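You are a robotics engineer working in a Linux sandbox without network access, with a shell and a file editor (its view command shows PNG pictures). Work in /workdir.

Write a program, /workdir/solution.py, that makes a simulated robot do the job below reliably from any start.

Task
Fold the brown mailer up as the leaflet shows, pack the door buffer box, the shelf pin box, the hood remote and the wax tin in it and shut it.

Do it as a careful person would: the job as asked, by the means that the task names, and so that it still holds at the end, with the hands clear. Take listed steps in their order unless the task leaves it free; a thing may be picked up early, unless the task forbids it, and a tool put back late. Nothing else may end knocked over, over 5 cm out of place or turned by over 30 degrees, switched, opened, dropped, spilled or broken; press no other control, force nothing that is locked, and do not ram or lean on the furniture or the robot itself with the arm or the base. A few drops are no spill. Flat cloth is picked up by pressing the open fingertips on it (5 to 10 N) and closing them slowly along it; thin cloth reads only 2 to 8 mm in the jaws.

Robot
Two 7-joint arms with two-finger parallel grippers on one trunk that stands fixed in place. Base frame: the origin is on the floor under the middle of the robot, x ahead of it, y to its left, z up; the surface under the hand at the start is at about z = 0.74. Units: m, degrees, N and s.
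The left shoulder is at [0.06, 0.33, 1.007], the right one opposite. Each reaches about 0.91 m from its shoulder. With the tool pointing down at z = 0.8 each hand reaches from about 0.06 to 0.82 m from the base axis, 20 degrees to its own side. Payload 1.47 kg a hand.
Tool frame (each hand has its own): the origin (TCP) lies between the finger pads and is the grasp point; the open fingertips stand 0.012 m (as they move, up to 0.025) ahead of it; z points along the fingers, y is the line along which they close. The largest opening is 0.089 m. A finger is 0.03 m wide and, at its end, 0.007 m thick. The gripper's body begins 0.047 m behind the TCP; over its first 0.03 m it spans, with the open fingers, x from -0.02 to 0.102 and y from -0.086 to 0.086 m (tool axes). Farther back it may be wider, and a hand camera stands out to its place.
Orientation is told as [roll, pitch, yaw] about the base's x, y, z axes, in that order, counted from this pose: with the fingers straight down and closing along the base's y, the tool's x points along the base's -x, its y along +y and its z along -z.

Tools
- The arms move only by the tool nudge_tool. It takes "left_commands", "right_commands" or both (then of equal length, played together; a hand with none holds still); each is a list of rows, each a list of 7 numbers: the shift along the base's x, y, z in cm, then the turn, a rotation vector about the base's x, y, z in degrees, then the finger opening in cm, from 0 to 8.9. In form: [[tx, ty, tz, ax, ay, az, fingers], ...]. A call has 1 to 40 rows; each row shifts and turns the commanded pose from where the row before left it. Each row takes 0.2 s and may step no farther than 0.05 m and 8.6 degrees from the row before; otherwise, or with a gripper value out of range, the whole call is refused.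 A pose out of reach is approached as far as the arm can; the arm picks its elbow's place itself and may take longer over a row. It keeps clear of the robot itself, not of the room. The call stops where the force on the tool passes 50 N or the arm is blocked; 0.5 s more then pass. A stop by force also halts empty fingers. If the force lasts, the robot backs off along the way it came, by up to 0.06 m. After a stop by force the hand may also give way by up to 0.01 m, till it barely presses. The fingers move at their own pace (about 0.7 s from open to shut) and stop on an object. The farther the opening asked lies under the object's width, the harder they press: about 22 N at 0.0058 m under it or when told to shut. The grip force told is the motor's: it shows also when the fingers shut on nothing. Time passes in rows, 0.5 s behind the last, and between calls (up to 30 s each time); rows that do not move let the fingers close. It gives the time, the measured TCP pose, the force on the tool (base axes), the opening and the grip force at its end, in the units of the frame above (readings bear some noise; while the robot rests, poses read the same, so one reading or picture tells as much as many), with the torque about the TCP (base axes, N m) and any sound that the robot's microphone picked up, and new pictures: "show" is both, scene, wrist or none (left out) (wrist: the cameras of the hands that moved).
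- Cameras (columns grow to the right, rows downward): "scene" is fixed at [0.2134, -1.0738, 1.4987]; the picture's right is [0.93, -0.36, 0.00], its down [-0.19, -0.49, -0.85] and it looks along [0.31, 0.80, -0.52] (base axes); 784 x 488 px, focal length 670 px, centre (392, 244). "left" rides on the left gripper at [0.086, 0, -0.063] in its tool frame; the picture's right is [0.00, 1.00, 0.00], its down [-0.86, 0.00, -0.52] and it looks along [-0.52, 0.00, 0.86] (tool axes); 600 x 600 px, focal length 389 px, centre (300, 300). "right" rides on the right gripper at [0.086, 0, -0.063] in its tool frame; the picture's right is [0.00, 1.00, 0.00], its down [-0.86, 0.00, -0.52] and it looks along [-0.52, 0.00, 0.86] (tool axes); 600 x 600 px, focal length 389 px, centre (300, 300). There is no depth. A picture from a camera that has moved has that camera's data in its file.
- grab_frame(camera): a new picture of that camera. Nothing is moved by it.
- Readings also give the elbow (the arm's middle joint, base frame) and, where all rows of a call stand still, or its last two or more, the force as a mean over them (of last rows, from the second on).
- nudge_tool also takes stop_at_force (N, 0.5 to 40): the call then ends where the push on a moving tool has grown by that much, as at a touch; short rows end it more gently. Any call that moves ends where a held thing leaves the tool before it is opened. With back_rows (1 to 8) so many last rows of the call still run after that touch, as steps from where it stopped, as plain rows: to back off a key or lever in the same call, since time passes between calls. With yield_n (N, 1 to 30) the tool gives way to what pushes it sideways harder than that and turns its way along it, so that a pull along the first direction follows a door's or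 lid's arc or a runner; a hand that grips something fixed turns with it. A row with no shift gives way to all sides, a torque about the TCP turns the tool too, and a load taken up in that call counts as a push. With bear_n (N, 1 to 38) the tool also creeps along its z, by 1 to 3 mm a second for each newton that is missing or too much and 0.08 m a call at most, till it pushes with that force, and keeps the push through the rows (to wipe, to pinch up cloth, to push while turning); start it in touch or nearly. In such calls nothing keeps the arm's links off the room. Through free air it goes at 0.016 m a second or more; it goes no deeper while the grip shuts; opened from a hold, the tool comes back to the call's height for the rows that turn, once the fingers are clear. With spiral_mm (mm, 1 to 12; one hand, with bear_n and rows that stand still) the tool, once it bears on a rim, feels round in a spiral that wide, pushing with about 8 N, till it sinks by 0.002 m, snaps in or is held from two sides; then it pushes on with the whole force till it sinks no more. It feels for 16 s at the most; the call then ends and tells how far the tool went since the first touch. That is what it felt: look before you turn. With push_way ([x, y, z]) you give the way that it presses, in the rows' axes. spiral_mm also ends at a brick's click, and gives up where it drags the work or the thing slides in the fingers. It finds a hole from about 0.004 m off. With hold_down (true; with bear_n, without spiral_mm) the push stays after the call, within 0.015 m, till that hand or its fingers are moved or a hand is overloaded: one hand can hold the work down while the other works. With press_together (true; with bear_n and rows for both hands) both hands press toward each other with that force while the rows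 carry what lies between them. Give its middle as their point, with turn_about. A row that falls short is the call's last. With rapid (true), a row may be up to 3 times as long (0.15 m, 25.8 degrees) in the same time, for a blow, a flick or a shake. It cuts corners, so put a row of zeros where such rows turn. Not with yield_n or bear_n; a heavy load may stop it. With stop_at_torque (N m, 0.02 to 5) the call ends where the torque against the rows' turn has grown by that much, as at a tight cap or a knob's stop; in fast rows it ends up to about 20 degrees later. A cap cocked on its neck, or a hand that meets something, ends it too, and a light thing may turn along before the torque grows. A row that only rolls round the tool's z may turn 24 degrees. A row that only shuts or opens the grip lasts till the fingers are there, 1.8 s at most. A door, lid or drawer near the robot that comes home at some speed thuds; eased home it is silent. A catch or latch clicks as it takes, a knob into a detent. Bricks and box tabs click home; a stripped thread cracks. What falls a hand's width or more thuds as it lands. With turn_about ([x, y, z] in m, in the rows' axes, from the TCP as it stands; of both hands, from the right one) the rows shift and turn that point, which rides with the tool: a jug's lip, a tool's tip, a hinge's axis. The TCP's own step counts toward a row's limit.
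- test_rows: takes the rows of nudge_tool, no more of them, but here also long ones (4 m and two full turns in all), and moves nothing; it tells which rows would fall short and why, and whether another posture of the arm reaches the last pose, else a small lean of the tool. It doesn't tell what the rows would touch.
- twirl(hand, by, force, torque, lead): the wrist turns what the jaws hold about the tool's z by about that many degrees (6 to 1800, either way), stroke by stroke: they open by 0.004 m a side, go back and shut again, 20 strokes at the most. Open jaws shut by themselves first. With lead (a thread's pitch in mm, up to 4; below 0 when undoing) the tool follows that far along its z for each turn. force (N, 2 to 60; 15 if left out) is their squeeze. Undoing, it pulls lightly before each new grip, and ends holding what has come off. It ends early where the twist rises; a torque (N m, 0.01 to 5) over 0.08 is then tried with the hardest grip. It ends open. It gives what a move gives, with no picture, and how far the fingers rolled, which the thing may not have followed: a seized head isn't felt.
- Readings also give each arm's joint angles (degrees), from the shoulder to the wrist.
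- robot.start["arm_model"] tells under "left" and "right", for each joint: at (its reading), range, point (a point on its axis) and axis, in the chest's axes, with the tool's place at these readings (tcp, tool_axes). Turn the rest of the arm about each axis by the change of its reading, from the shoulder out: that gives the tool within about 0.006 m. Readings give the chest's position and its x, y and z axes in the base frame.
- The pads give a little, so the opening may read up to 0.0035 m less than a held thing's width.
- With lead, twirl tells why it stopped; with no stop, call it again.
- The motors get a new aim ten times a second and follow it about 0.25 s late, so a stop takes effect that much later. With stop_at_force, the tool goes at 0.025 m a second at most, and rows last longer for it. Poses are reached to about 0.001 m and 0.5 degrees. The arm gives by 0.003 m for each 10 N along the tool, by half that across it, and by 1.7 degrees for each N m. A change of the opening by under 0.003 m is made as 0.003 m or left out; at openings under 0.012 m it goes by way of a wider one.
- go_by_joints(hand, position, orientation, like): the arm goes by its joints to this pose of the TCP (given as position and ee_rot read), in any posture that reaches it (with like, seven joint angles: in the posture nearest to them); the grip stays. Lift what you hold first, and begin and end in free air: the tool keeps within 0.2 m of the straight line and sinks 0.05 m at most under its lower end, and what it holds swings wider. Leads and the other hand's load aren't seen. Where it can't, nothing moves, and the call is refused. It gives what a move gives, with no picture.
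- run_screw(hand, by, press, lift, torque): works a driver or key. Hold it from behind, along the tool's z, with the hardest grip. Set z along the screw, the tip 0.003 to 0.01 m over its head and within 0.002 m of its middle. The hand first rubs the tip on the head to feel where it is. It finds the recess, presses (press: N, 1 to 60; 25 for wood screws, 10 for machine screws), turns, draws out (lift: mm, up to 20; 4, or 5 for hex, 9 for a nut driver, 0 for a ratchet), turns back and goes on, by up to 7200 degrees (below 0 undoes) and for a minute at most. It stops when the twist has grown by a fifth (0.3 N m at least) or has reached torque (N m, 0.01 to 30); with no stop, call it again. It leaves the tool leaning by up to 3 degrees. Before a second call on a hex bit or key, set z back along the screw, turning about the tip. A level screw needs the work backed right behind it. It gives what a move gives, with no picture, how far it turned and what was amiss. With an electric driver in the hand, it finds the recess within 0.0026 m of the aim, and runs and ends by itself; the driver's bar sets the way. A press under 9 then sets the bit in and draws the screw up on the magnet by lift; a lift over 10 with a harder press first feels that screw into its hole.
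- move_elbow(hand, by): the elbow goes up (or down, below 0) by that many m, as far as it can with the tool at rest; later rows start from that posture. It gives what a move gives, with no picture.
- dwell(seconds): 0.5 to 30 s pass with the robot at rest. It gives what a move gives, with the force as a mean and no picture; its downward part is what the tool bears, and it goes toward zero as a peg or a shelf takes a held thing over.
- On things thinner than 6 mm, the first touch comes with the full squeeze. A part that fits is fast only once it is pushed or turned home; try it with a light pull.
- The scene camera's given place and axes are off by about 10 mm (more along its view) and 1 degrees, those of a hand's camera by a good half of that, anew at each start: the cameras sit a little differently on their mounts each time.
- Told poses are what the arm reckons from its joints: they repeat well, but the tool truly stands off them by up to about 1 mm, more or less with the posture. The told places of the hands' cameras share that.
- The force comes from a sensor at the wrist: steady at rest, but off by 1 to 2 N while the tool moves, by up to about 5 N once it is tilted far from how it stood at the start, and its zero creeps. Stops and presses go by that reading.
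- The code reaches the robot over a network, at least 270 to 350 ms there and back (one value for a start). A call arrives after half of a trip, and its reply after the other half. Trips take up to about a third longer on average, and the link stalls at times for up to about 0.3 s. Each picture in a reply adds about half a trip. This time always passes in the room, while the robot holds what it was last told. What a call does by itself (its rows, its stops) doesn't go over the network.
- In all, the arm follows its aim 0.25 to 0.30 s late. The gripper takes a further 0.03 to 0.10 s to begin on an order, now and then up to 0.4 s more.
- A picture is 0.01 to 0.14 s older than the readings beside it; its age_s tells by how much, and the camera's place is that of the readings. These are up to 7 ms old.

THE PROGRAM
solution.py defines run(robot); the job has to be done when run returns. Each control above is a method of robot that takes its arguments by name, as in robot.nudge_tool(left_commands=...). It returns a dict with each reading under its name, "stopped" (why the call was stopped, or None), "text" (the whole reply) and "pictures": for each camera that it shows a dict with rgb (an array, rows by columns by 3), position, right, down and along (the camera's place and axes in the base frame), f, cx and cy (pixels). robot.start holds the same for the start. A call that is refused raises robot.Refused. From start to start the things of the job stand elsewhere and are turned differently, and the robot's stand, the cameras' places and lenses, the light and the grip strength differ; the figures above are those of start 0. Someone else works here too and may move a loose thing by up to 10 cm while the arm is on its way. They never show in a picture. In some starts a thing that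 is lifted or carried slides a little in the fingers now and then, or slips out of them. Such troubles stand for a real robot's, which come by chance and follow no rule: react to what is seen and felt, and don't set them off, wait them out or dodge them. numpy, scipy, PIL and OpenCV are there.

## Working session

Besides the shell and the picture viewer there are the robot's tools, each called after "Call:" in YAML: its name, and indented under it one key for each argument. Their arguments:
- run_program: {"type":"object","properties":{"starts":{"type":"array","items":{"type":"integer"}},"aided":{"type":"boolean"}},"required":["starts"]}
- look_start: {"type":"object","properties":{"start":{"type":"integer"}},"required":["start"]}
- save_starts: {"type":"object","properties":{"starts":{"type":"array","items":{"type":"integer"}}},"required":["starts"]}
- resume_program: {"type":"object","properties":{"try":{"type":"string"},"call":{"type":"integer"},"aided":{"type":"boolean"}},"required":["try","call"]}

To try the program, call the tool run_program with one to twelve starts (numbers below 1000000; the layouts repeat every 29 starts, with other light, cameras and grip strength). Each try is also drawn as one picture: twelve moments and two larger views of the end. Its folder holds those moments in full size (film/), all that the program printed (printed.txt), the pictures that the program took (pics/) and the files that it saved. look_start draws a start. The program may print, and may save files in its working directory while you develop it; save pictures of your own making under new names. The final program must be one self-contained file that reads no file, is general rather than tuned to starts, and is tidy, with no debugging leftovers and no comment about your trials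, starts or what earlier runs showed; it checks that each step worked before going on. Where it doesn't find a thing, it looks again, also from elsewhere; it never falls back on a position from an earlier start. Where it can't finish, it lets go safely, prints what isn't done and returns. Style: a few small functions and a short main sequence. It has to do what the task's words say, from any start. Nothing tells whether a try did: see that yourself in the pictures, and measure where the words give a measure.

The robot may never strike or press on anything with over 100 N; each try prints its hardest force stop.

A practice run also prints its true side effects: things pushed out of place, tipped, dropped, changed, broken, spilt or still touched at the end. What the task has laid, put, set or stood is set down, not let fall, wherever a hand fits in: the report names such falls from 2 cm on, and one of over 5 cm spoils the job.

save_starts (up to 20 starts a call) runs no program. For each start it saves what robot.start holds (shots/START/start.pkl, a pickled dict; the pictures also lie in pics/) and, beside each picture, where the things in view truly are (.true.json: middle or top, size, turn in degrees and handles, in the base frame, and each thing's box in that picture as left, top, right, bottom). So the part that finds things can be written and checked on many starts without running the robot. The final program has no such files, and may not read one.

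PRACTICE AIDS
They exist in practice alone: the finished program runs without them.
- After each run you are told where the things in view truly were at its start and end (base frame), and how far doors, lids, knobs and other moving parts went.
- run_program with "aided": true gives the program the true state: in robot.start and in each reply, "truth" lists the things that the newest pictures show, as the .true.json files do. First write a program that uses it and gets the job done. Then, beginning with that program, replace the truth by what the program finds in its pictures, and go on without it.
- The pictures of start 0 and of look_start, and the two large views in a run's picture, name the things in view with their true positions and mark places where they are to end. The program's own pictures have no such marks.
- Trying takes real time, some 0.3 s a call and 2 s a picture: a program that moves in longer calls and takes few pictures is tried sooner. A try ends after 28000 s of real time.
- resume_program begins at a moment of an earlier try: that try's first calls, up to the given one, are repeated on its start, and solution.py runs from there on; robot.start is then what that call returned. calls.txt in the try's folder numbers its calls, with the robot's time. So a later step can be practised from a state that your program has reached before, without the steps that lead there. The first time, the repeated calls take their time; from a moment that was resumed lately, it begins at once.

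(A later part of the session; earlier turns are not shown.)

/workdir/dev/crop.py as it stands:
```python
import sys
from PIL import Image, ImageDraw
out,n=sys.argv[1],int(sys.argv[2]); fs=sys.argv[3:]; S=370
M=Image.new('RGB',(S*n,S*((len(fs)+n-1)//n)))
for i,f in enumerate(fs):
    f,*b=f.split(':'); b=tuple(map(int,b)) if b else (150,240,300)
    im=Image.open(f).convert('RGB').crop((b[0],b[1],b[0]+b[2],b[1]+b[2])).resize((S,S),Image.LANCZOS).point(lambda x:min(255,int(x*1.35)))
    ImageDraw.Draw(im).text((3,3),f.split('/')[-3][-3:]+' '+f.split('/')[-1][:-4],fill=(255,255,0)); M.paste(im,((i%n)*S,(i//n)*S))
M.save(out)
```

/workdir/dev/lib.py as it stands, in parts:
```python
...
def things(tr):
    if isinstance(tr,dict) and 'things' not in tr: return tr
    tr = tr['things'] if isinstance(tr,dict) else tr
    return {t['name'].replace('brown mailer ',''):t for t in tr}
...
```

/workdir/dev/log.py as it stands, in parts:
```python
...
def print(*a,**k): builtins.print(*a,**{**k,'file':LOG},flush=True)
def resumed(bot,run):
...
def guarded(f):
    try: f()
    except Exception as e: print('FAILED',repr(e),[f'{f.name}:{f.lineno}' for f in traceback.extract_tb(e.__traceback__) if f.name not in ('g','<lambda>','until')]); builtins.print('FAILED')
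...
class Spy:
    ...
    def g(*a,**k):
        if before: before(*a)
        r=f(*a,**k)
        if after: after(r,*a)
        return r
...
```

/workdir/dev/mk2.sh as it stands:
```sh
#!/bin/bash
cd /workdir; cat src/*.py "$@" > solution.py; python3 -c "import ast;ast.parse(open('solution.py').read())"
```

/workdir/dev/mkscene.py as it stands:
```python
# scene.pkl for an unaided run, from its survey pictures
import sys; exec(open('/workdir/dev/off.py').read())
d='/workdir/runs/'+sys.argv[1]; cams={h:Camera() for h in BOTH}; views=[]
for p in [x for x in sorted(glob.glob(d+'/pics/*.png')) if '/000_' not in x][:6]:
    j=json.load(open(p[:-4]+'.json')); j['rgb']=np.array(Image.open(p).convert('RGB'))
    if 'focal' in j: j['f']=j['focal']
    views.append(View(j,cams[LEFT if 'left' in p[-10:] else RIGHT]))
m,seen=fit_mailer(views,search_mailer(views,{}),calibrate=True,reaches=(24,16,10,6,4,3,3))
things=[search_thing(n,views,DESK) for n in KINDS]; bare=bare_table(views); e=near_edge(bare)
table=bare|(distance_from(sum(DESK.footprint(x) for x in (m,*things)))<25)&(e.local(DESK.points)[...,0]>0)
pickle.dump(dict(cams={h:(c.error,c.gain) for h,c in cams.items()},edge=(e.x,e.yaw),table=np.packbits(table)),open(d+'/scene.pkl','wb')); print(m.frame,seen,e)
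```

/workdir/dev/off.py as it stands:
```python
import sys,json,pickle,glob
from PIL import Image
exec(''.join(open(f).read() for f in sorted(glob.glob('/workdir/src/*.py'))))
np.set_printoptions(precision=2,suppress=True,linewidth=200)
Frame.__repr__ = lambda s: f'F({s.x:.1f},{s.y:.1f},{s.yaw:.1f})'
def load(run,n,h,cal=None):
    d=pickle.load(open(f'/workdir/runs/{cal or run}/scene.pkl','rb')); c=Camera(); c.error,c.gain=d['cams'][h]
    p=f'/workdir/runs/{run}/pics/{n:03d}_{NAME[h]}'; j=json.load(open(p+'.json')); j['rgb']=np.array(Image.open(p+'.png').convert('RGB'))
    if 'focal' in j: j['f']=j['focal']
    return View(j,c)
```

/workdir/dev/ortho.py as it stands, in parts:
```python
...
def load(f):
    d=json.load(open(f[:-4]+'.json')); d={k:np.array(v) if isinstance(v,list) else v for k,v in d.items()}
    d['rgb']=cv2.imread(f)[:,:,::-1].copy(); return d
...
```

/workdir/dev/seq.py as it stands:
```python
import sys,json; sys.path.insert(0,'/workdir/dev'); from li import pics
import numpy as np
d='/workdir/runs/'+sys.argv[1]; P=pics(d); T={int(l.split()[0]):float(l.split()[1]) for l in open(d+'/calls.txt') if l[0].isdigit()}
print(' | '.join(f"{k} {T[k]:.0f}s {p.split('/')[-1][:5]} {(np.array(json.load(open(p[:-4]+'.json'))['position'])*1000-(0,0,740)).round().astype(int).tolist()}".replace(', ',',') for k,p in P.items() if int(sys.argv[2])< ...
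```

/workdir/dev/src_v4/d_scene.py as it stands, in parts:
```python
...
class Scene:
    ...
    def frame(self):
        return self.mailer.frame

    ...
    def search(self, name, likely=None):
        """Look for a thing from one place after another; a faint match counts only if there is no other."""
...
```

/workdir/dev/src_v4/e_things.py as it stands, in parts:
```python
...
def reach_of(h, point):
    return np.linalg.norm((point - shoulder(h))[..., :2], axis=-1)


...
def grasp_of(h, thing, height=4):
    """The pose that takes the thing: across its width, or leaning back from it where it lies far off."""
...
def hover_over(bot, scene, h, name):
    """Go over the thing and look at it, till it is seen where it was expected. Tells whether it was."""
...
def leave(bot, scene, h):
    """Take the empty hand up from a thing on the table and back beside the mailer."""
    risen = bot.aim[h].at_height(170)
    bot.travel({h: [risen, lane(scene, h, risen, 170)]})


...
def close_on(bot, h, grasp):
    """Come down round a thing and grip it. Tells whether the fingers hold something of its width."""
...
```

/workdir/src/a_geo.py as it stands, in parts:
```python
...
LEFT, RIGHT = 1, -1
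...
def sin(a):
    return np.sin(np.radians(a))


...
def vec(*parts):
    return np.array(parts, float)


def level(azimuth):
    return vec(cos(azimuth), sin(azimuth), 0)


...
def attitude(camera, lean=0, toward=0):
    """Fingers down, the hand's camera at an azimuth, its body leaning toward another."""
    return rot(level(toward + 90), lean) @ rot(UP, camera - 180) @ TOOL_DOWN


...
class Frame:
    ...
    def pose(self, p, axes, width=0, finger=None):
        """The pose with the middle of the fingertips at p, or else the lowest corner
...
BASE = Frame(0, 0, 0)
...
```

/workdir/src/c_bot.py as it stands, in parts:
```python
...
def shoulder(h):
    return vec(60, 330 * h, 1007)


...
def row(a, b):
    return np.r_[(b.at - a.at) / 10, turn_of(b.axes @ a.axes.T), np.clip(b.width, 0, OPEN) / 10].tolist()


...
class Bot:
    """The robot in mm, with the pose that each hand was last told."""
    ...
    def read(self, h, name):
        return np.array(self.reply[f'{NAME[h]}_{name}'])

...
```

View /tmp/m.png

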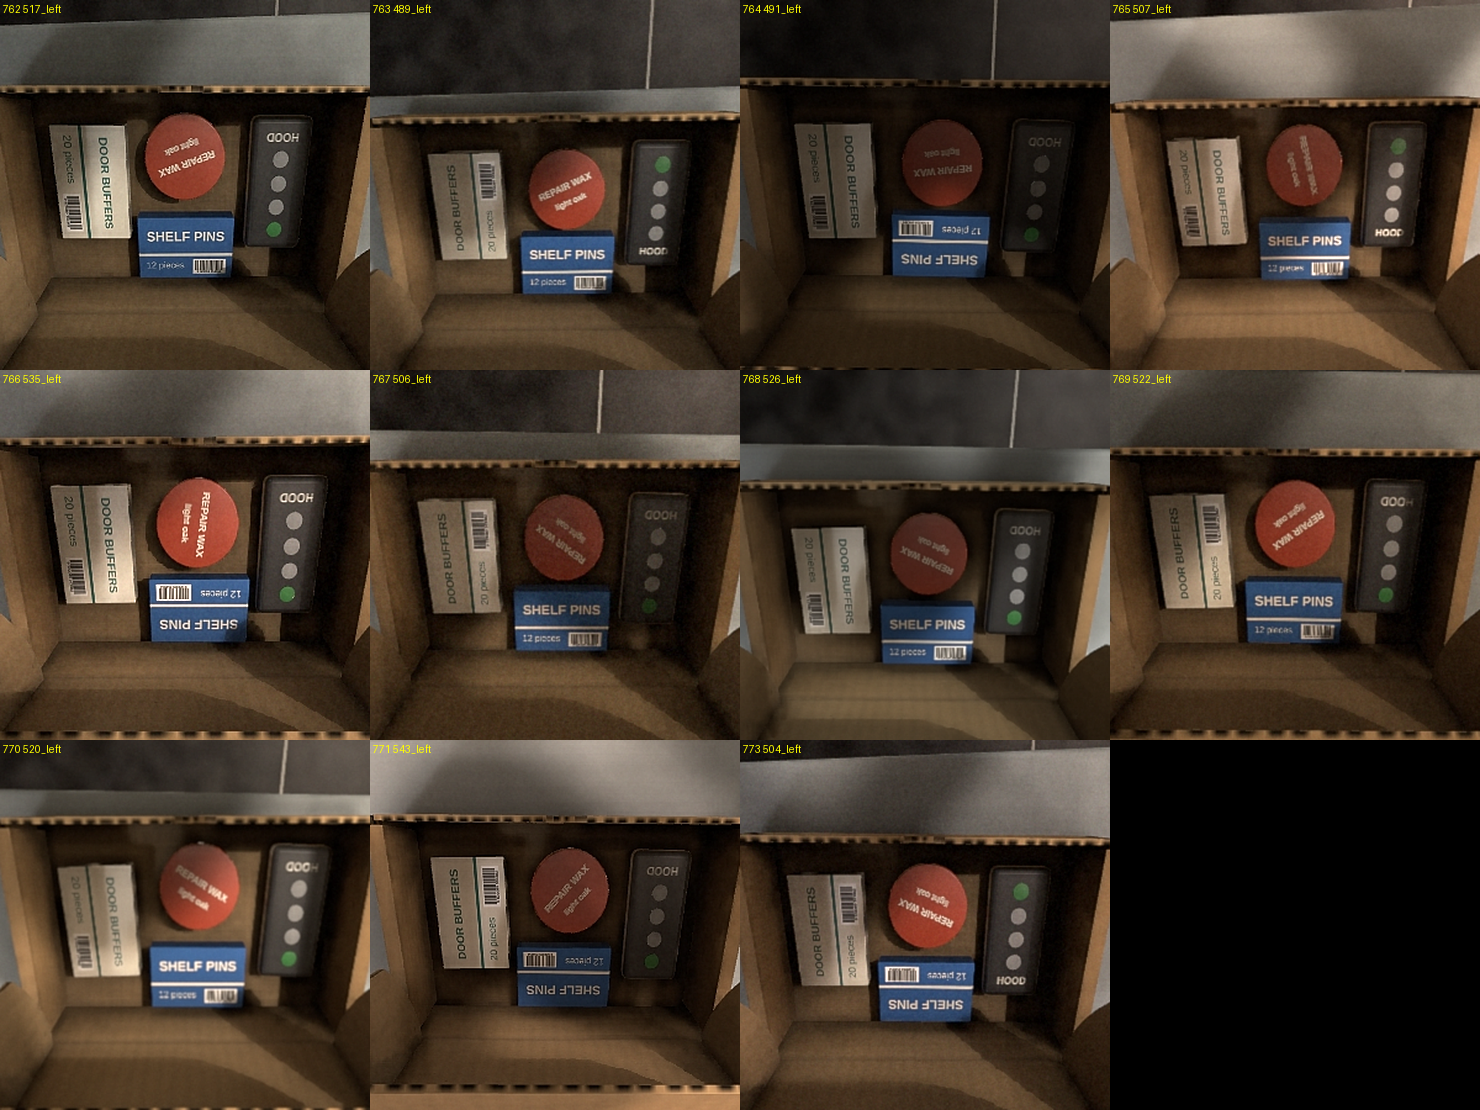

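View /workdir/runs/119_start772/film.png

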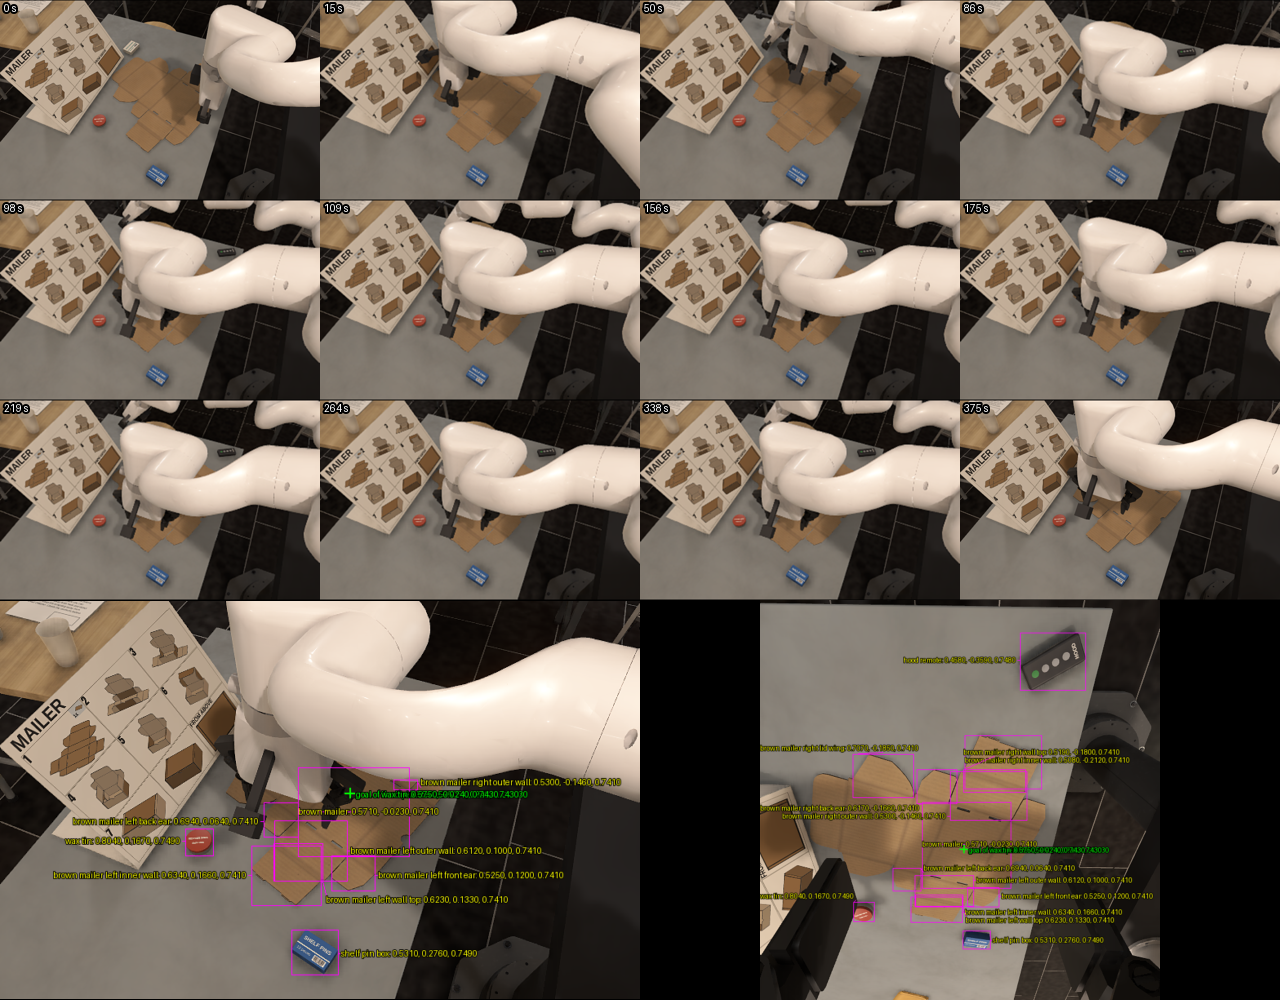

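```bash
cd /workdir; cat src/d_scene.py; sed -n 1,110p src/a_geo.py
```

```text
# ---------------------------------------------------------------- keeping track

# Where the right hand looks from: its fingertips, its camera's azimuth and its lean toward that.
SURVEY = [((395, -230, 410), 165, 12), ((620, -170, 280), 0, 0), ((560, -114, 305), -90, 0)]
OTHER_LOOKS = [((560, -420, 300), -90, 0), ((640, -300, 300), 180, 0), ((480, -380, 280), 0, 0)]


def look_poses(look):
    (x, y, z), camera, lean = look
    return {h: BASE.pose((x, -h * y, z), attitude(-h * camera, lean, -h * camera), OPEN) for h in BOTH}


def both_views(bot):
    """Pictures from both hands, which are in free air. An elbow that has wandered off is brought back first."""
    for h in BOTH:
        if abs(bot.read(h, 'joint angles')[2]) > 20:
            bot.jump(h, bot.aim[h])
    return [bot.view(h) for h in BOTH]


def views_from(bot, poses):
    high = {h: bot.aim[h].at_height(max(bot.aim[h].at[2] - TABLE, 260)) for h in poses}
    bot.travel({h: [high[h], pose] for h, pose in poses.items()})
    return both_views(bot)


def park(bot, frame, cameras, height=130, width=None):
    """Take the hands up and out beside the mailer, and turn their cameras to these azimuths there."""
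    stops = {}
    for h, camera in cameras.items():
        aim = bot.aim[h]
        goal = Pose(frame.world((-15, h * 255, height)), frame.axes @ attitude(camera),
                    aim.width if width is None else width)
        risen = aim.at_height(max(aim.at[2] - TABLE, 130))
        stops[h] = [risen, risen._replace(at=vec(*goal.at[:2], risen.at[2]),
                                          axes=attitude(-h * roll_of(h, aim.axes))), goal]
    bot.travel(stops)


def any_angle(name, expected, most=110, least=0):
    """Choices for a crease: the expected angle first."""
    return [{name: angle} for angle in (expected, *range(least, most + 1, 8))]


class Scene:
    """What is known of the table, the mailer and the things."""

    def __init__(self, bot):
        self.bot = bot
        for h, pose in look_poses(SURVEY[0]).items():
            bot.grip(h, OPEN)
            bot.jump(h, pose)
        views = []
        for look in SURVEY + OTHER_LOOKS:
            views += views_from(bot, look_poses(look))
            if len(views) >= 2 * len(SURVEY):
                self.mailer, seen = fit_mailer(views, search_mailer(views, {}), calibrate=True,
                                               reaches=(24, 16, 10, 6, 4, 3, 3))
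                self.things = {name: search_thing(name, views, DESK) for name in KINDS}
                if seen > 0.5 and all(self.things.values()):
                    break
        else:
            raise Failed('the mailer and the four things were not all found')
        bare = bare_table(views)
        self.edge = near_edge(bare)
        covered = sum(DESK.footprint(each) for each in (self.mailer, *self.things.values()))
        self.table = bare | (distance_from(covered) < 25) & (self.edge.local(DESK.points)[..., 0] > 0)
        self.right_end = self.edge.local(DESK.points[self.table])[:, 1].min()
        self.goal, self.shut = work_place(self), False

    @property
    def frame(self):
        return self.mailer.frame

    @property
    def folds(self):
        return self.mailer.folds

    @property
    def is_box(self):
        return self.folds['outer', LEFT] > 80

    @property
    def packed(self):
        return [thing for thing in self.things.values() if thing.floor]

    def check(self, *choices):
        """Look at the mailer from both sides; measure its place, and its creases among these choices."""
        height = 340 if self.is_box else 250
        for turn in (0, 45, -45):
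            beside = Frame(*self.frame.world(MIDDLE / 2)[:2], self.edge.yaw)
            park(self.bot, beside, {h: h * (90 + turn) for h in BOTH}, height, OPEN)
            views = both_views(self.bot)
            mailer = Mailer(self.frame, {**self.folds, **{k: v for each in choices for k, v in each[0].items()}})
            for _ in range(3):
                for each in choices:
                    mailer = choose_folds(views, mailer, each)
                loose = [name for name, angle in mailer.folds.items() if angle]
                mailer, seen = fit_mailer(views, slide_mailer(views, mailer), loose)
            if seen > 0.4:
                for thing in self.packed:
                    thing.frame = Frame(*mailer.frame.world(self.frame.local(thing.frame.origin))[:2],
                                        thing.frame.yaw + mailer.frame.yaw - self.frame.yaw)
                self.mailer = mailer
                return seen
        raise Failed('the mailer is not as it should be')

    def in_box(self, thing):
        u, v, _ = self.frame.local(thing.frame.origin)
        return abs(u) < 50 and abs(v) < 85 and self.is_box

    def search(self, name, likely=None):
        """Look for a thing from one place after another; a faint match counts only if there is no other."""
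        for look in SURVEY[::-1] + OTHER_LOOKS:
            views = views_from(self.bot, look_poses(look))
            for other, thing in self.things.items():
                if other != name and not thing.floor:
                    self.things[other] = search_thing(other, views, around(thing.frame, 180, 3)) or thing
            thing = search_thing(name, views, DESK)
            if thing:
                likely = Thing(name, thing.frame, 3 * self.in_box(thing))
                break
        if likely is None:
            raise Failed(f'the {name} was not found')
        self.things[name] = likely
        self.check()


def distance_from(mask):
    return cv2.distanceTransform(np.uint8(mask == 0), cv2.DIST_L2, 5) * DESK.step


def until(done, step, what, tries=3):
    """Repeat the step till it is seen to be done."""
    for _ in range(tries):
        if done():
            return
        step()
    if not done():
        raise Failed(f'{what} did not work')
"""Fold the roll-end mailer, pack the four things in it and shut it.

Lengths are in mm and angles in degrees. A hand or a side is +1 (left) or -1 (right).
The mailer's own axes are u (toward the lid), v (to its left) and z (up from the table),
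with the origin under the middle of its floor.
"""
import re
from collections import namedtuple
from functools import partial
from itertools import permutations

import cv2
import numpy as np
from scipy.spatial.transform import Rotation

LEFT, RIGHT = 1, -1
BOTH = (LEFT, RIGHT)
NAME = {LEFT: 'left', RIGHT: 'right'}
TABLE = 740.0
OPEN = 89
FAR = 680  # from a shoulder; beyond it an upright hand is at the end of its reach
UP = np.array([0.0, 0.0, 1.0])
TOOL_DOWN = np.diag([-1.0, 1.0, -1.0])
ramp = np.interp


class Failed(Exception):
    """A step did not work and cannot be made good."""


# ---------------------------------------------------------------- geometry

def sin(a):
    return np.sin(np.radians(a))


def cos(a):
    return np.cos(np.radians(a))


def wrap(a, low=-180):
    return (a - low) % 360 + low


def vec(*parts):
    return np.array(parts, float)


def level(azimuth):
    return vec(cos(azimuth), sin(azimuth), 0)


def azimuth_of(d):
    return np.degrees(np.arctan2(d[1], d[0]))


def rot(axis, angle):
    axis = np.asarray(axis, float)
    return Rotation.from_rotvec(axis / np.linalg.norm(axis) * angle, degrees=True).as_matrix()


def turn_of(matrix):
    return Rotation.from_matrix(matrix).as_rotvec(degrees=True)


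def span(a, b, step):
    return np.linspace(a, b, int(abs(b - a) / step) + 2)


def attitude(camera, lean=0, toward=0):
    """Fingers down, the hand's camera at an azimuth, its body leaning toward another."""
    return rot(level(toward + 90), lean) @ rot(UP, camera - 180) @ TOOL_DOWN


def leaning(camera, lean):
    """The same with the lean as a level vector."""
    return attitude(camera, np.linalg.norm(lean), azimuth_of(lean))


def lean_of(axes):
    """The lean of an attitude as a level vector."""
    return level(azimuth_of(-axes[:, 2])) * np.degrees(np.arccos(min(-axes[2, 2], 1)))


def roll_of(h, axes):
    """The camera's azimuth, mirrored for the left hand, in the range that the wrist can pass through."""
    upright = leaning(180, lean_of(axes)).T @ axes
    return wrap(-h * (180 - azimuth_of(upright[:, 0])), -145)


def tip_length(width):
    """How far the fingertips stand ahead of the TCP at this opening."""
    return np.sqrt(55 ** 2 - (width / 2 - 9) ** 2) - 29.9


class Pose(namedtuple('Pose', 'at axes width')):
    """A hand's TCP and axes in the base frame, and its opening."""

    def shifted(self, by):
        return self._replace(at=self.at + by)

    def at_height(self, z):
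        return self._replace(at=vec(*self.at[:2], TABLE + z))

    def opened(self, width):
        return self._replace(width=width)

    def rocked(self, turn):
        """Turned about the fingertips."""
        reach = self.axes[:, 2] * tip_length(self.width)
```

```bash
cd /workdir; d=runs/119_start772; python3 dev/seq.py 119_start772 0 230; ls $d/pics/*.png | head -24; sed -n 110,232p src/a_geo.py | grep -n "KINDS\|Kind(" 
```

```text
6 9s 007_l [300,204,468] | 9 15s 011_l [707,169,356] | 12 20s 014_l [561,199,381] | 15 43s 019_r [908,-233,263] | 17 47s 021_r [907,-233,192] | 26 61s 032_l [562,199,381] | 29 87s 036_l [583,309,314] | 34 95s 042_r [940,-309,272] | 36 98s 045_r [944,-308,199] | 48 116s 060_l [582,309,324] | 51 145s 064_l [582,310,314] | 56 152s 069_r [940,-309,271] | 60 159s 074_r [944,-308,201] | 72 176s 088_l [582,310,324] | 75 206s 092_l [581,310,313] | 80 215s 097_r [939,-310,272] | 82 219s 100_r [944,-308,199]
runs/119_start772/pics/000_left.png
runs/119_start772/pics/000_right.png
runs/119_start772/pics/000_scene.png
runs/119_start772/pics/007_left.png
runs/119_start772/pics/008_right.png
runs/119_start772/pics/011_left.png
runs/119_start772/pics/012_right.png
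runs/119_start772/pics/014_left.png
runs/119_start772/pics/016_right.png
runs/119_start772/pics/019_right.png
runs/119_start772/pics/021_right.png
runs/119_start772/pics/032_left.png
runs/119_start772/pics/033_right.png
runs/119_start772/pics/036_left.png
runs/119_start772/pics/037_right.png
runs/119_start772/pics/042_right.png
runs/119_start772/pics/045_right.png
runs/119_start772/pics/060_left.png
runs/119_start772/pics/061_right.png
runs/119_start772/pics/064_left.png
runs/119_start772/pics/065_right.png
runs/119_start772/pics/069_right.png
runs/119_start772/pics/074_right.png
runs/119_start772/pics/088_left.png
101:KINDS = {
102:    'door buffer box': Kind(17, [(0, 0, 66, 44, 0, (0.54, 0.5, 0.45)), (0, -5, 66, 2, 0, (-0.2, 0, -0.1)),
104:    'hood remote': Kind(16, [(0, 0, 78, 36, 4, (-0.7, -0.7, -0.7)), (-27, 0, 6, 20, 0, (-0.1, -0.1, -0.1)),
107:    'shelf pin box': Kind(18, [(0, 0, 40, 62, 0, (-0.5, -0.2, 0.17)), (-5, 0, 2, 62, 0, (0.3, 0.3, 0.35)),
109:    'wax tin': Kind(18, [(0, 0, 48, 48, 24, (0.2, -0.46, -0.6))], 5),
118:        self.length, self.width = KINDS[name].patches[0][2:4]
123:        return [(Slab(self.corners[:, :2], KINDS[self.name].height), self.frame.axes, self.frame.origin)]
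```

```bash
cd /workdir; grep -n "KINDS = " -A8 src/*.py; grep -n "^DESK" -B1 -A3 src/*.py; ls shots | tr '\n' ' '; python3 - <<'E'
import glob,json,numpy as np
rows={}
for d in glob.glob('/workdir/shots/*'):
    n=int(d.split('/')[-1])
    for p in glob.glob(d+'/pics/*.true.json'):
        j=json.load(open(p)); j=j['things'] if isinstance(j,dict) else j
        for t in j:
            if t['name'] in('door buffer box','shelf pin box','hood remote','wax tin'):
                rows[n,t['name']]=np.array(t['centre'][:2])*1000
out=[]
for (n,k),c in rows.items():
    r=min(np.hypot(c[0]-60,c[1]-s*330) for s in (1,-1)); out.append((round(r),n,n%29,k[:4],c.round().astype(int).tolist()))
out.sort(reverse=True); print(len(out)); print(*out[:25],sep='\n')
E
```

```text
src/a_geo.py:210:KINDS = {
src/a_geo.py-211-    'door buffer box': Kind(17, [(0, 0, 66, 44, 0, (0.54, 0.5, 0.45)), (0, -5, 66, 2, 0, (-0.2, 0, -0.1)),
src/a_geo.py-212-                                 (16.5, -14, 21, 9, 0, (0, 0, 0)), (-1, 8, 54, 5, 0, (0.3, 0.33, 0.28))]),
src/a_geo.py-213-    'hood remote': Kind(16, [(0, 0, 78, 36, 4, (-0.7, -0.7, -0.7)), (-27, 0, 6, 20, 0, (-0.1, -0.1, -0.1)),
src/a_geo.py-214-                             *[(x, 0, 10.5, 10.5, 5.2, (0.2, 0.2, 0.2)) for x in (-15, -1.3, 12.5)],
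src/a_geo.py-215-                             (26.5, 0, 10.5, 10.5, 5.2, (-0.5, 0, -0.5))]),
src/a_geo.py-216-    'shelf pin box': Kind(18, [(0, 0, 40, 62, 0, (-0.5, -0.2, 0.17)), (-5, 0, 2, 62, 0, (0.3, 0.3, 0.35)),
src/a_geo.py-217-                               (-13, -16, 11, 22, 0, (0.25, 0.22, 0.22)), (7.5, 0, 6, 50, 0, (0.1, 0.15, 0.3))]),
src/a_geo.py-218-    'wax tin': Kind(18, [(0, 0, 48, 48, 24, (0.2, -0.46, -0.6))], 5),
src/b_see.py-101-
src/b_see.py:102:DESK = Chart((200, -760), (1040, 760), 3)
src/b_see.py-103-CARD_TINT = 0.115
src/b_see.py-104-SHADED_TABLE = vec(-0.2, -0.2, -0.2)
src/b_see.py-105-SHADED_CARD = vec(-0.4, -0.65, -0.95)
0 1 10 11 12 13 14 15 16 17 18 19 2 20 21 22 23 24 25 26 27 28 3 4 5 6 7 8 9 116
(812, 18, 18, 'door', [865, -226])
(785, 19, 19, 'hood', [833, -191])
(785, 11, 11, 'shel', [835, 205])
(762, 18, 18, 'wax ', [804, 167])
(762, 14, 14, 'hood', [804, -167])
(761, 26, 26, 'hood', [802, -159])
(758, 25, 25, 'wax ', [809, 214])
(753, 15, 15, 'hood', [787, -135])
(751, 28, 28, 'hood', [811, -327])
(750, 16, 16, 'wax ', [808, 278])
(747, 1, 1, 'shel', [802, 246])
(744, 23, 23, 'hood', [763, -87])
(744, 21, 21, 'shel', [791, 192])
(744, 17, 17, 'door', [802, -386])
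(741, 4, 4, 'wax ', [800, 292])
(734, 8, 8, 'door', [775, -165])
(731, 15, 15, 'wax ', [789, 283])
(729, 0, 0, 'wax ', [744, 78])
(728, 24, 24, 'wax ', [772, 178])
(726, 23, 23, 'wax ', [784, 283])
(723, 27, 27, 'door', [783, -355])
(722, 12, 12, 'hood', [778, -258])
(721, 17, 17, 'wax ', [713, 24])
(721, 16, 16, 'door', [764, -176])
(721, 3, 3, 'hood', [781, -344])
```

```bash
cd /workdir; p=runs/119_start772/pics; python3 dev/crop.py /tmp/m.png 3 $p/019_right.png:0:0:600 $p/021_right.png:0:0:600 $p/033_right.png:0:0:600 $p/037_right.png:0:0:600 $p/042_right.png:0:0:600 $p/045_right.png:0:0:600; python3 dev/mkscene.py 119_start772
```

```text
F(571.3,-22.6,-18.4) 0.9603498542274053 F(389.8,0.0,0.2)
```

View /tmp/m.png

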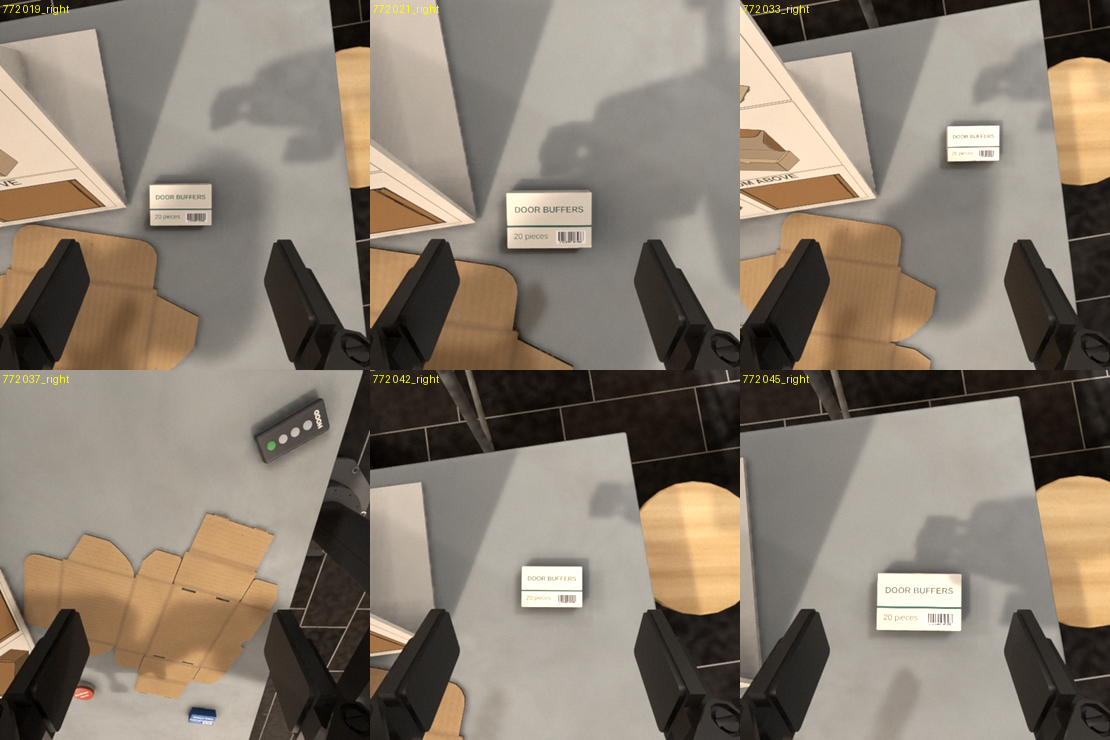

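```bash
cd /workdir; cat > dev/x.py <<'E'
def run(robot):
    bot=Bot(Spy(robot)); sc=resumed(bot,'119_start772'); name='door buffer box'; h=RIGHT
    def f():
        th=sc.things[name]; builtins.print(th.frame,reach_of(h,th.frame.origin))
        builtins.print(hover_over(bot,sc,h,name)); g=grasp_of(h,sc.things[name])
        builtins.print(g.at,bot.pose(h).at,bot.read(h,'joint angles'))
        builtins.print(close_on(bot,h,g),bot.pose(h).at,bot.read(h,'joint angles'))
        leave(bot,sc,h)
        for r in (800,820,840,860,880,900,920,940):
            o=[]
            for lean in (26,30,34,38,42,46,50,55,60,70):
                at=shoulder(h)+level(0)*r
                p=BASE.pose(vec(*at[:2],4+13*sin(lean)),attitude(0,lean,180),66)
                t=robot.test_rows(right_commands=[row(bot.aim[h],p)])['text']
                if r==920 and lean in(26,70): builtins.print(t[:600])
                m=re.search(r'(\d\.\d+) m',t); o.append(f"{lean}:{m[1] if m else 'ok'}")
            builtins.print(r,*o)
    guarded(f)
E
dev/mk2.sh dev/log.py dev/x.py; python3 - <<'E'
import pickle,numpy as np
s=pickle.load(open('/workdir/shots/18/start.pkl','rb')); m=s['arm_model']['right']; print(m)
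E
```

```text
{'at': [81.08, -28.94, -50.09, 126.27, -22.66, 74.41, -138.88], 'range': [[-175.0, 175.0], [-116.0, 118.0], [-175.0, 175.0], [-3.0, 181.0], [-175.0, 175.0], [-95.0, 178.0], [-175.0, 175.0]], 'point': [[0.06, -0.33, 0.0], [0.06, -0.33, 0.0], [0.038, -0.4701, 0.2564], [0.0824, -0.4472, 0.2727], [0.3649, -0.2399, 0.25], [0.3649, -0.2399, 0.25], [0.4222, -0.1898, 0.1531]], 'axis': [[0.0, 0.0, 1.0], [-0.9879, 0.155, 0.0], [-0.075, -0.4781, 0.8751], [-0.5298, 0.7626, 0.3712], [0.7255, 0.6342, -0.2675], [-0.6582, 0.7529, -0.0001], [0.001, 0.0008, -1.0]], 'slides': [False, False, False, False, False, False, False], 'tcp': [0.4224, -0.1897, 0.0033], 'tool_axes': [[-1.0, -0.0006, -0.001], [-0.0006, 1.0, 0.0008], [0.001, 0.0008, -1.0]]}
```

Call:
resume_program:
  try: "119_start772"
  call: 30
  aided: true

```text
start 772: the program ran to its end; ended at 146 s after 98 calls; force stops 0; side effects: none; picture: runs/120_start772/film.png
truly, at the start (base frame, m): brown mailer middle [0.571, -0.023, 0.741], turned -108.0 degrees; door buffer box middle [0.865, -0.226, 0.748], turned -99.0 degrees; brown mailer inside top [0.575, -0.024, 0.743], turned -108.0 degrees; shelf pin box middle [0.531, 0.276, 0.749], turned 168.0 degrees; hood remote middle [0.458, -0.359, 0.748], turned -60.0 degrees; wax tin middle [0.804, 0.167, 0.749], turned -153.0 degrees; brown mailer left front ear middle [0.525, 0.12, 0.741], turned to -0.0 degrees (shut 90.0, open 0.0); brown mailer front wall middle [0.485, 0.005, 0.741], turned to 0.0 degrees (shut 90.0, open 0.0); brown mailer left outer wall middle [0.612, 0.1, 0.741], turned to -0.0 degrees (shut 90.0, open 0.0); brown mailer left wall top middle [0.623, 0.133, 0.741], turned to 0.0 degrees (shut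 90.0, open 0.0); brown mailer left inner wall middle [0.634, 0.166, 0.741], turned to 0.0 degrees (shut 90.0, open 0.0); brown mailer right inner wall middle [0.508, -0.212, 0.741], turned to 0.0 degrees (shut 90.0, open 0.0); brown mailer right front ear middle [0.448, -0.11, 0.741], turned to -0.0 degrees (shut 90.0, open 0.0); brown mailer right wall top middle [0.519, -0.18, 0.741], turned to 0.0 degrees (shut 90.0, open 0.0); brown mailer right outer wall middle [0.53, -0.146, 0.741], turned to -0.0 degrees (shut 90.0, open 0.0); brown mailer left back ear middle [0.694, 0.064, 0.741], turned to 0.0 degrees (shut 90.0, open 0.0)
truly, at the end (base frame, m): brown mailer middle [0.571, -0.023, 0.741], turned -108.0 degrees; door buffer box middle [0.921, -0.304, 0.748], turned -99.0 degrees; brown mailer inside top [0.575, -0.024, 0.743], turned -108.0 degrees; shelf pin box middle [0.531, 0.276, 0.749], turned 168.0 degrees; hood remote middle [0.458, -0.359, 0.748], turned -60.0 degrees; wax tin middle [0.804, 0.167, 0.749], turned -153.0 degrees; brown mailer left inner wall middle [0.634, 0.166, 0.741], turned to 0.0 degrees (shut 90.0, open 0.0); brown mailer left wall top middle [0.623, 0.133, 0.741], turned to 0.0 degrees (shut 90.0, open 0.0); brown mailer tuck flap middle [0.822, -0.107, 0.741], turned to -0.0 degrees (shut 90.0, open 0.0); brown mailer left front ear middle [0.525, 0.12, 0.741], turned to -0.0 degrees (shut 90.0, open 0.0); brown mailer left outer wall middle [0.612, 0.1, 0.741], turned to -0.0 degrees (shut 90.0, open 0.0); brown mailer right lid wing middle [0.707, -0.185, 0.741], turned to 0.0 degrees (shut 90.0, open 0.0); brown mailer left back ear middle [0.694, 0.064, 0.741], turned to 0.0 degrees (shut 90.0, open 0.0); brown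 mailer lid middle [0.741, -0.08, 0.741], turned to -0.0 degrees (shut 90.0, open 0.0); brown mailer front wall middle [0.485, 0.005, 0.741], turned to 0.0 degrees (shut 90.0, open 0.0); brown mailer right back ear middle [0.617, -0.166, 0.741], turned to 0.0 degrees (shut 90.0, open 0.0)
truly, parts that move: brown mailer left front ear turns from 90 (shut) to 0 (open) degrees: -0 at the start, -0 to -0 on the way, -0 at the end; brown mailer front wall turns from 90 (shut) to 0 (open) degrees: 0 at the start, 0 to 0 on the way, 0 at the end; brown mailer left outer wall turns from 90 (shut) to 0 (open) degrees: -0 at the start, -0 to -0 on the way, -0 at the end; brown mailer left wall top turns from 90 (shut) to 0 (open) degrees: 0 at the start, 0 to 0 on the way, 0 at the end; brown mailer left inner wall turns from 90 (shut) to 0 (open) degrees: 0 at the start, 0 to 0 on the way, 0 at the end; brown mailer right inner wall turns from 90 (shut) to 0 (open) degrees: 0 at the start, 0 to 0 on the way, 0 at the end; brown mailer right front ear turns from 90 (shut) to 0 (open) degrees: -0 at the start, -0 to -0 on the way, -0 at the end; brown mailer right wall top turns from 90 (shut) to 0 (open) degrees: 0 at the start, 0 to 0 on the way, 0 at the end
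F(921.0,-304.0,-99.0) 861.3924773295852
True
[ 911.1 -302.5  767.5] [ 908.4 -302.9  836. ] [ 3.4 81.2 -2.  21.7 -6.3 43.5 15.1]
False [ 906.1 -302.9  792.8] [ 4.6 84.7 -7.7 22.6 -0.6 39.3 14.5]
800 26:ok 30:ok 34:ok 38:ok 42:ok 46:ok 50:ok 55:ok 60:ok 70:ok
820 26:ok 30:ok 34:ok 38:ok 42:ok 46:ok 50:ok 55:ok 60:ok 70:ok
840 26:0.061 30:ok 34:ok 38:ok 42:ok 46:ok 50:ok 55:ok 60:ok 70:ok
860 26:0.133 30:0.097 34:0.013 38:ok 42:ok 46:ok 50:ok 55:ok 60:ok 70:ok
880 26:0.146 30:0.146 34:0.123 38:0.074 42:0.023 46:ok 50:ok 55:ok 60:ok 70:ok
900 26:0.152 30:0.152 34:0.15 38:0.142 42:0.104 46:0.067 50:0.039 55:0.024 60:0.016 70:0.021
right hand would fall short: row 1 (row 1: the arm is stretched; short by 0.16 m and 12.0 degrees; no clear posture reaches the last pose from here)
right hand would fall short: row 1 (row 1: the arm is stretched; short by 0.047 m and 10.0 degrees; no clear posture reaches the last pose from here)
920 26:0.16 30:0.159 34:0.158 38:0.157 42:0.148 46:0.138 50:0.109 55:0.078 60:0.059 70:0.047
940 26:0.169 30:0.168 34:0.168 38:0.166 42:0.167 46:0.166 50:0.156 55:0.126 60:0.105 70:0.079
```

```bash
cd /workdir
awk '{print $4,$5,$6,$7,$8,$9}' runs/119_start762/calls.txt | sort | uniq -c | sort -rn | head; cat runs/119_start762/printed.txt; ls runs/119_start762/film; python3 dev/seq.py 119_start762 0 2000 | fold -w 4000
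```

```text
    395 nudge_tool     
     89 grab_frame     
     10 go_by_joints     
The mailer is folded, packed and shut.
00_0s.png
01_55s.png
02_110s.png
03_157s.png
04_223s.png
05_320s.png
06_397s.png
07_570s.png
08_781s.png
09_962s.png
10_1135s.png
11_1266s.png
6 8s 007_l [298,204,467] | 9 14s 011_l [706,168,356] | 12 19s 014_l [559,201,381] | 15 41s 019_r [838,-158,247] | 17 45s 021_r [838,-160,178] | 24 60s 030_l [559,201,382] | 27 74s 034_l [519,372,314] | 30 79s 037_r [813,-172,228] | 32 84s 040_r [812,-172,156] | 41 102s 052_r [587,-388,229] | 43 106s 054_r [589,-387,159] | 46 114s 058_l [569,381,229] | 48 118s 061_l [569,378,159] | 57 134s 072_l [568,441,228] | 59 139s 075_l [569,441,158] | 62 146s 078_l [701,281,231] | 64 148s 081_l [701,280,161] | 73 162s 091_l [701,317,231] | 75 164s 093_l [700,315,161] | 86 186s 107_l [493,375,312] | 97 206s 119_l [492,375,313] | 112 250s 138_l [496,377,312] | 141 314s 170_l [497,376,314] | 155 350s 186_l [496,376,314] | 174 410s 208_l [495,376,314] | 192 473s 229_l [495,377,314] | 225 570s 265_l [488,216,144] | 230 592s 270_l [487,217,138] | 231 593s 271_l [487,217,138] | 233 596s 273_l [489,217,139] | 235 599s 275_l [490,217,140] | 237 602s 278_l [490,217,140] | 263 658s 305_l [495,377,313] | 317 782s 363_l [496,375,314] | 320 786s 366_r [697,-301,230] | 322 790s 368_r [697,-301,160] | 337 827s 384_r [419,35,332] | 341 841s 388_l [496,375,404] | 344 847s 391_r [589,-388,231] | 346 851s 393_r [589,-388,161] | 361 888s 409_r [419,36,332] | 365 902s 413_l [495,374,404] | 368 910s 416_l [569,440,228] | 370 914s 419_l [568,439,158] | 385 951s 434_l [420,37,333] | 389 967s 439_l [496,375,402] | 392 976s 442_l [700,316,230] | 394 978s 444_l [700,315,161] | 406 1010s 456_l [422,37,334] | 409 1022s 460_l [497,374,403] | 416 1039s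 467_r [497,-310,402] | 426 1079s 478_l [496,374,404] | 428 1081s 480_l [496,374,404] | 433 1091s 485_l [496,374,404] | 443 1132s 495_l [494,372,404] | 445 1135s 497_l [494,372,404] | 450 1145s 503_l [494,372,404] | 461 1180s 514_l [493,375,406] | 464 1190s 517_l [416,36,334] | 467 1202s 521_l [493,375,403] | 469 1208s 523_l [493,375,403] | 474 1218s 528_l [493,376,403] | 486 1249s 540_l [493,375,403] | 493 1266s 548_l [493,376,404]
```

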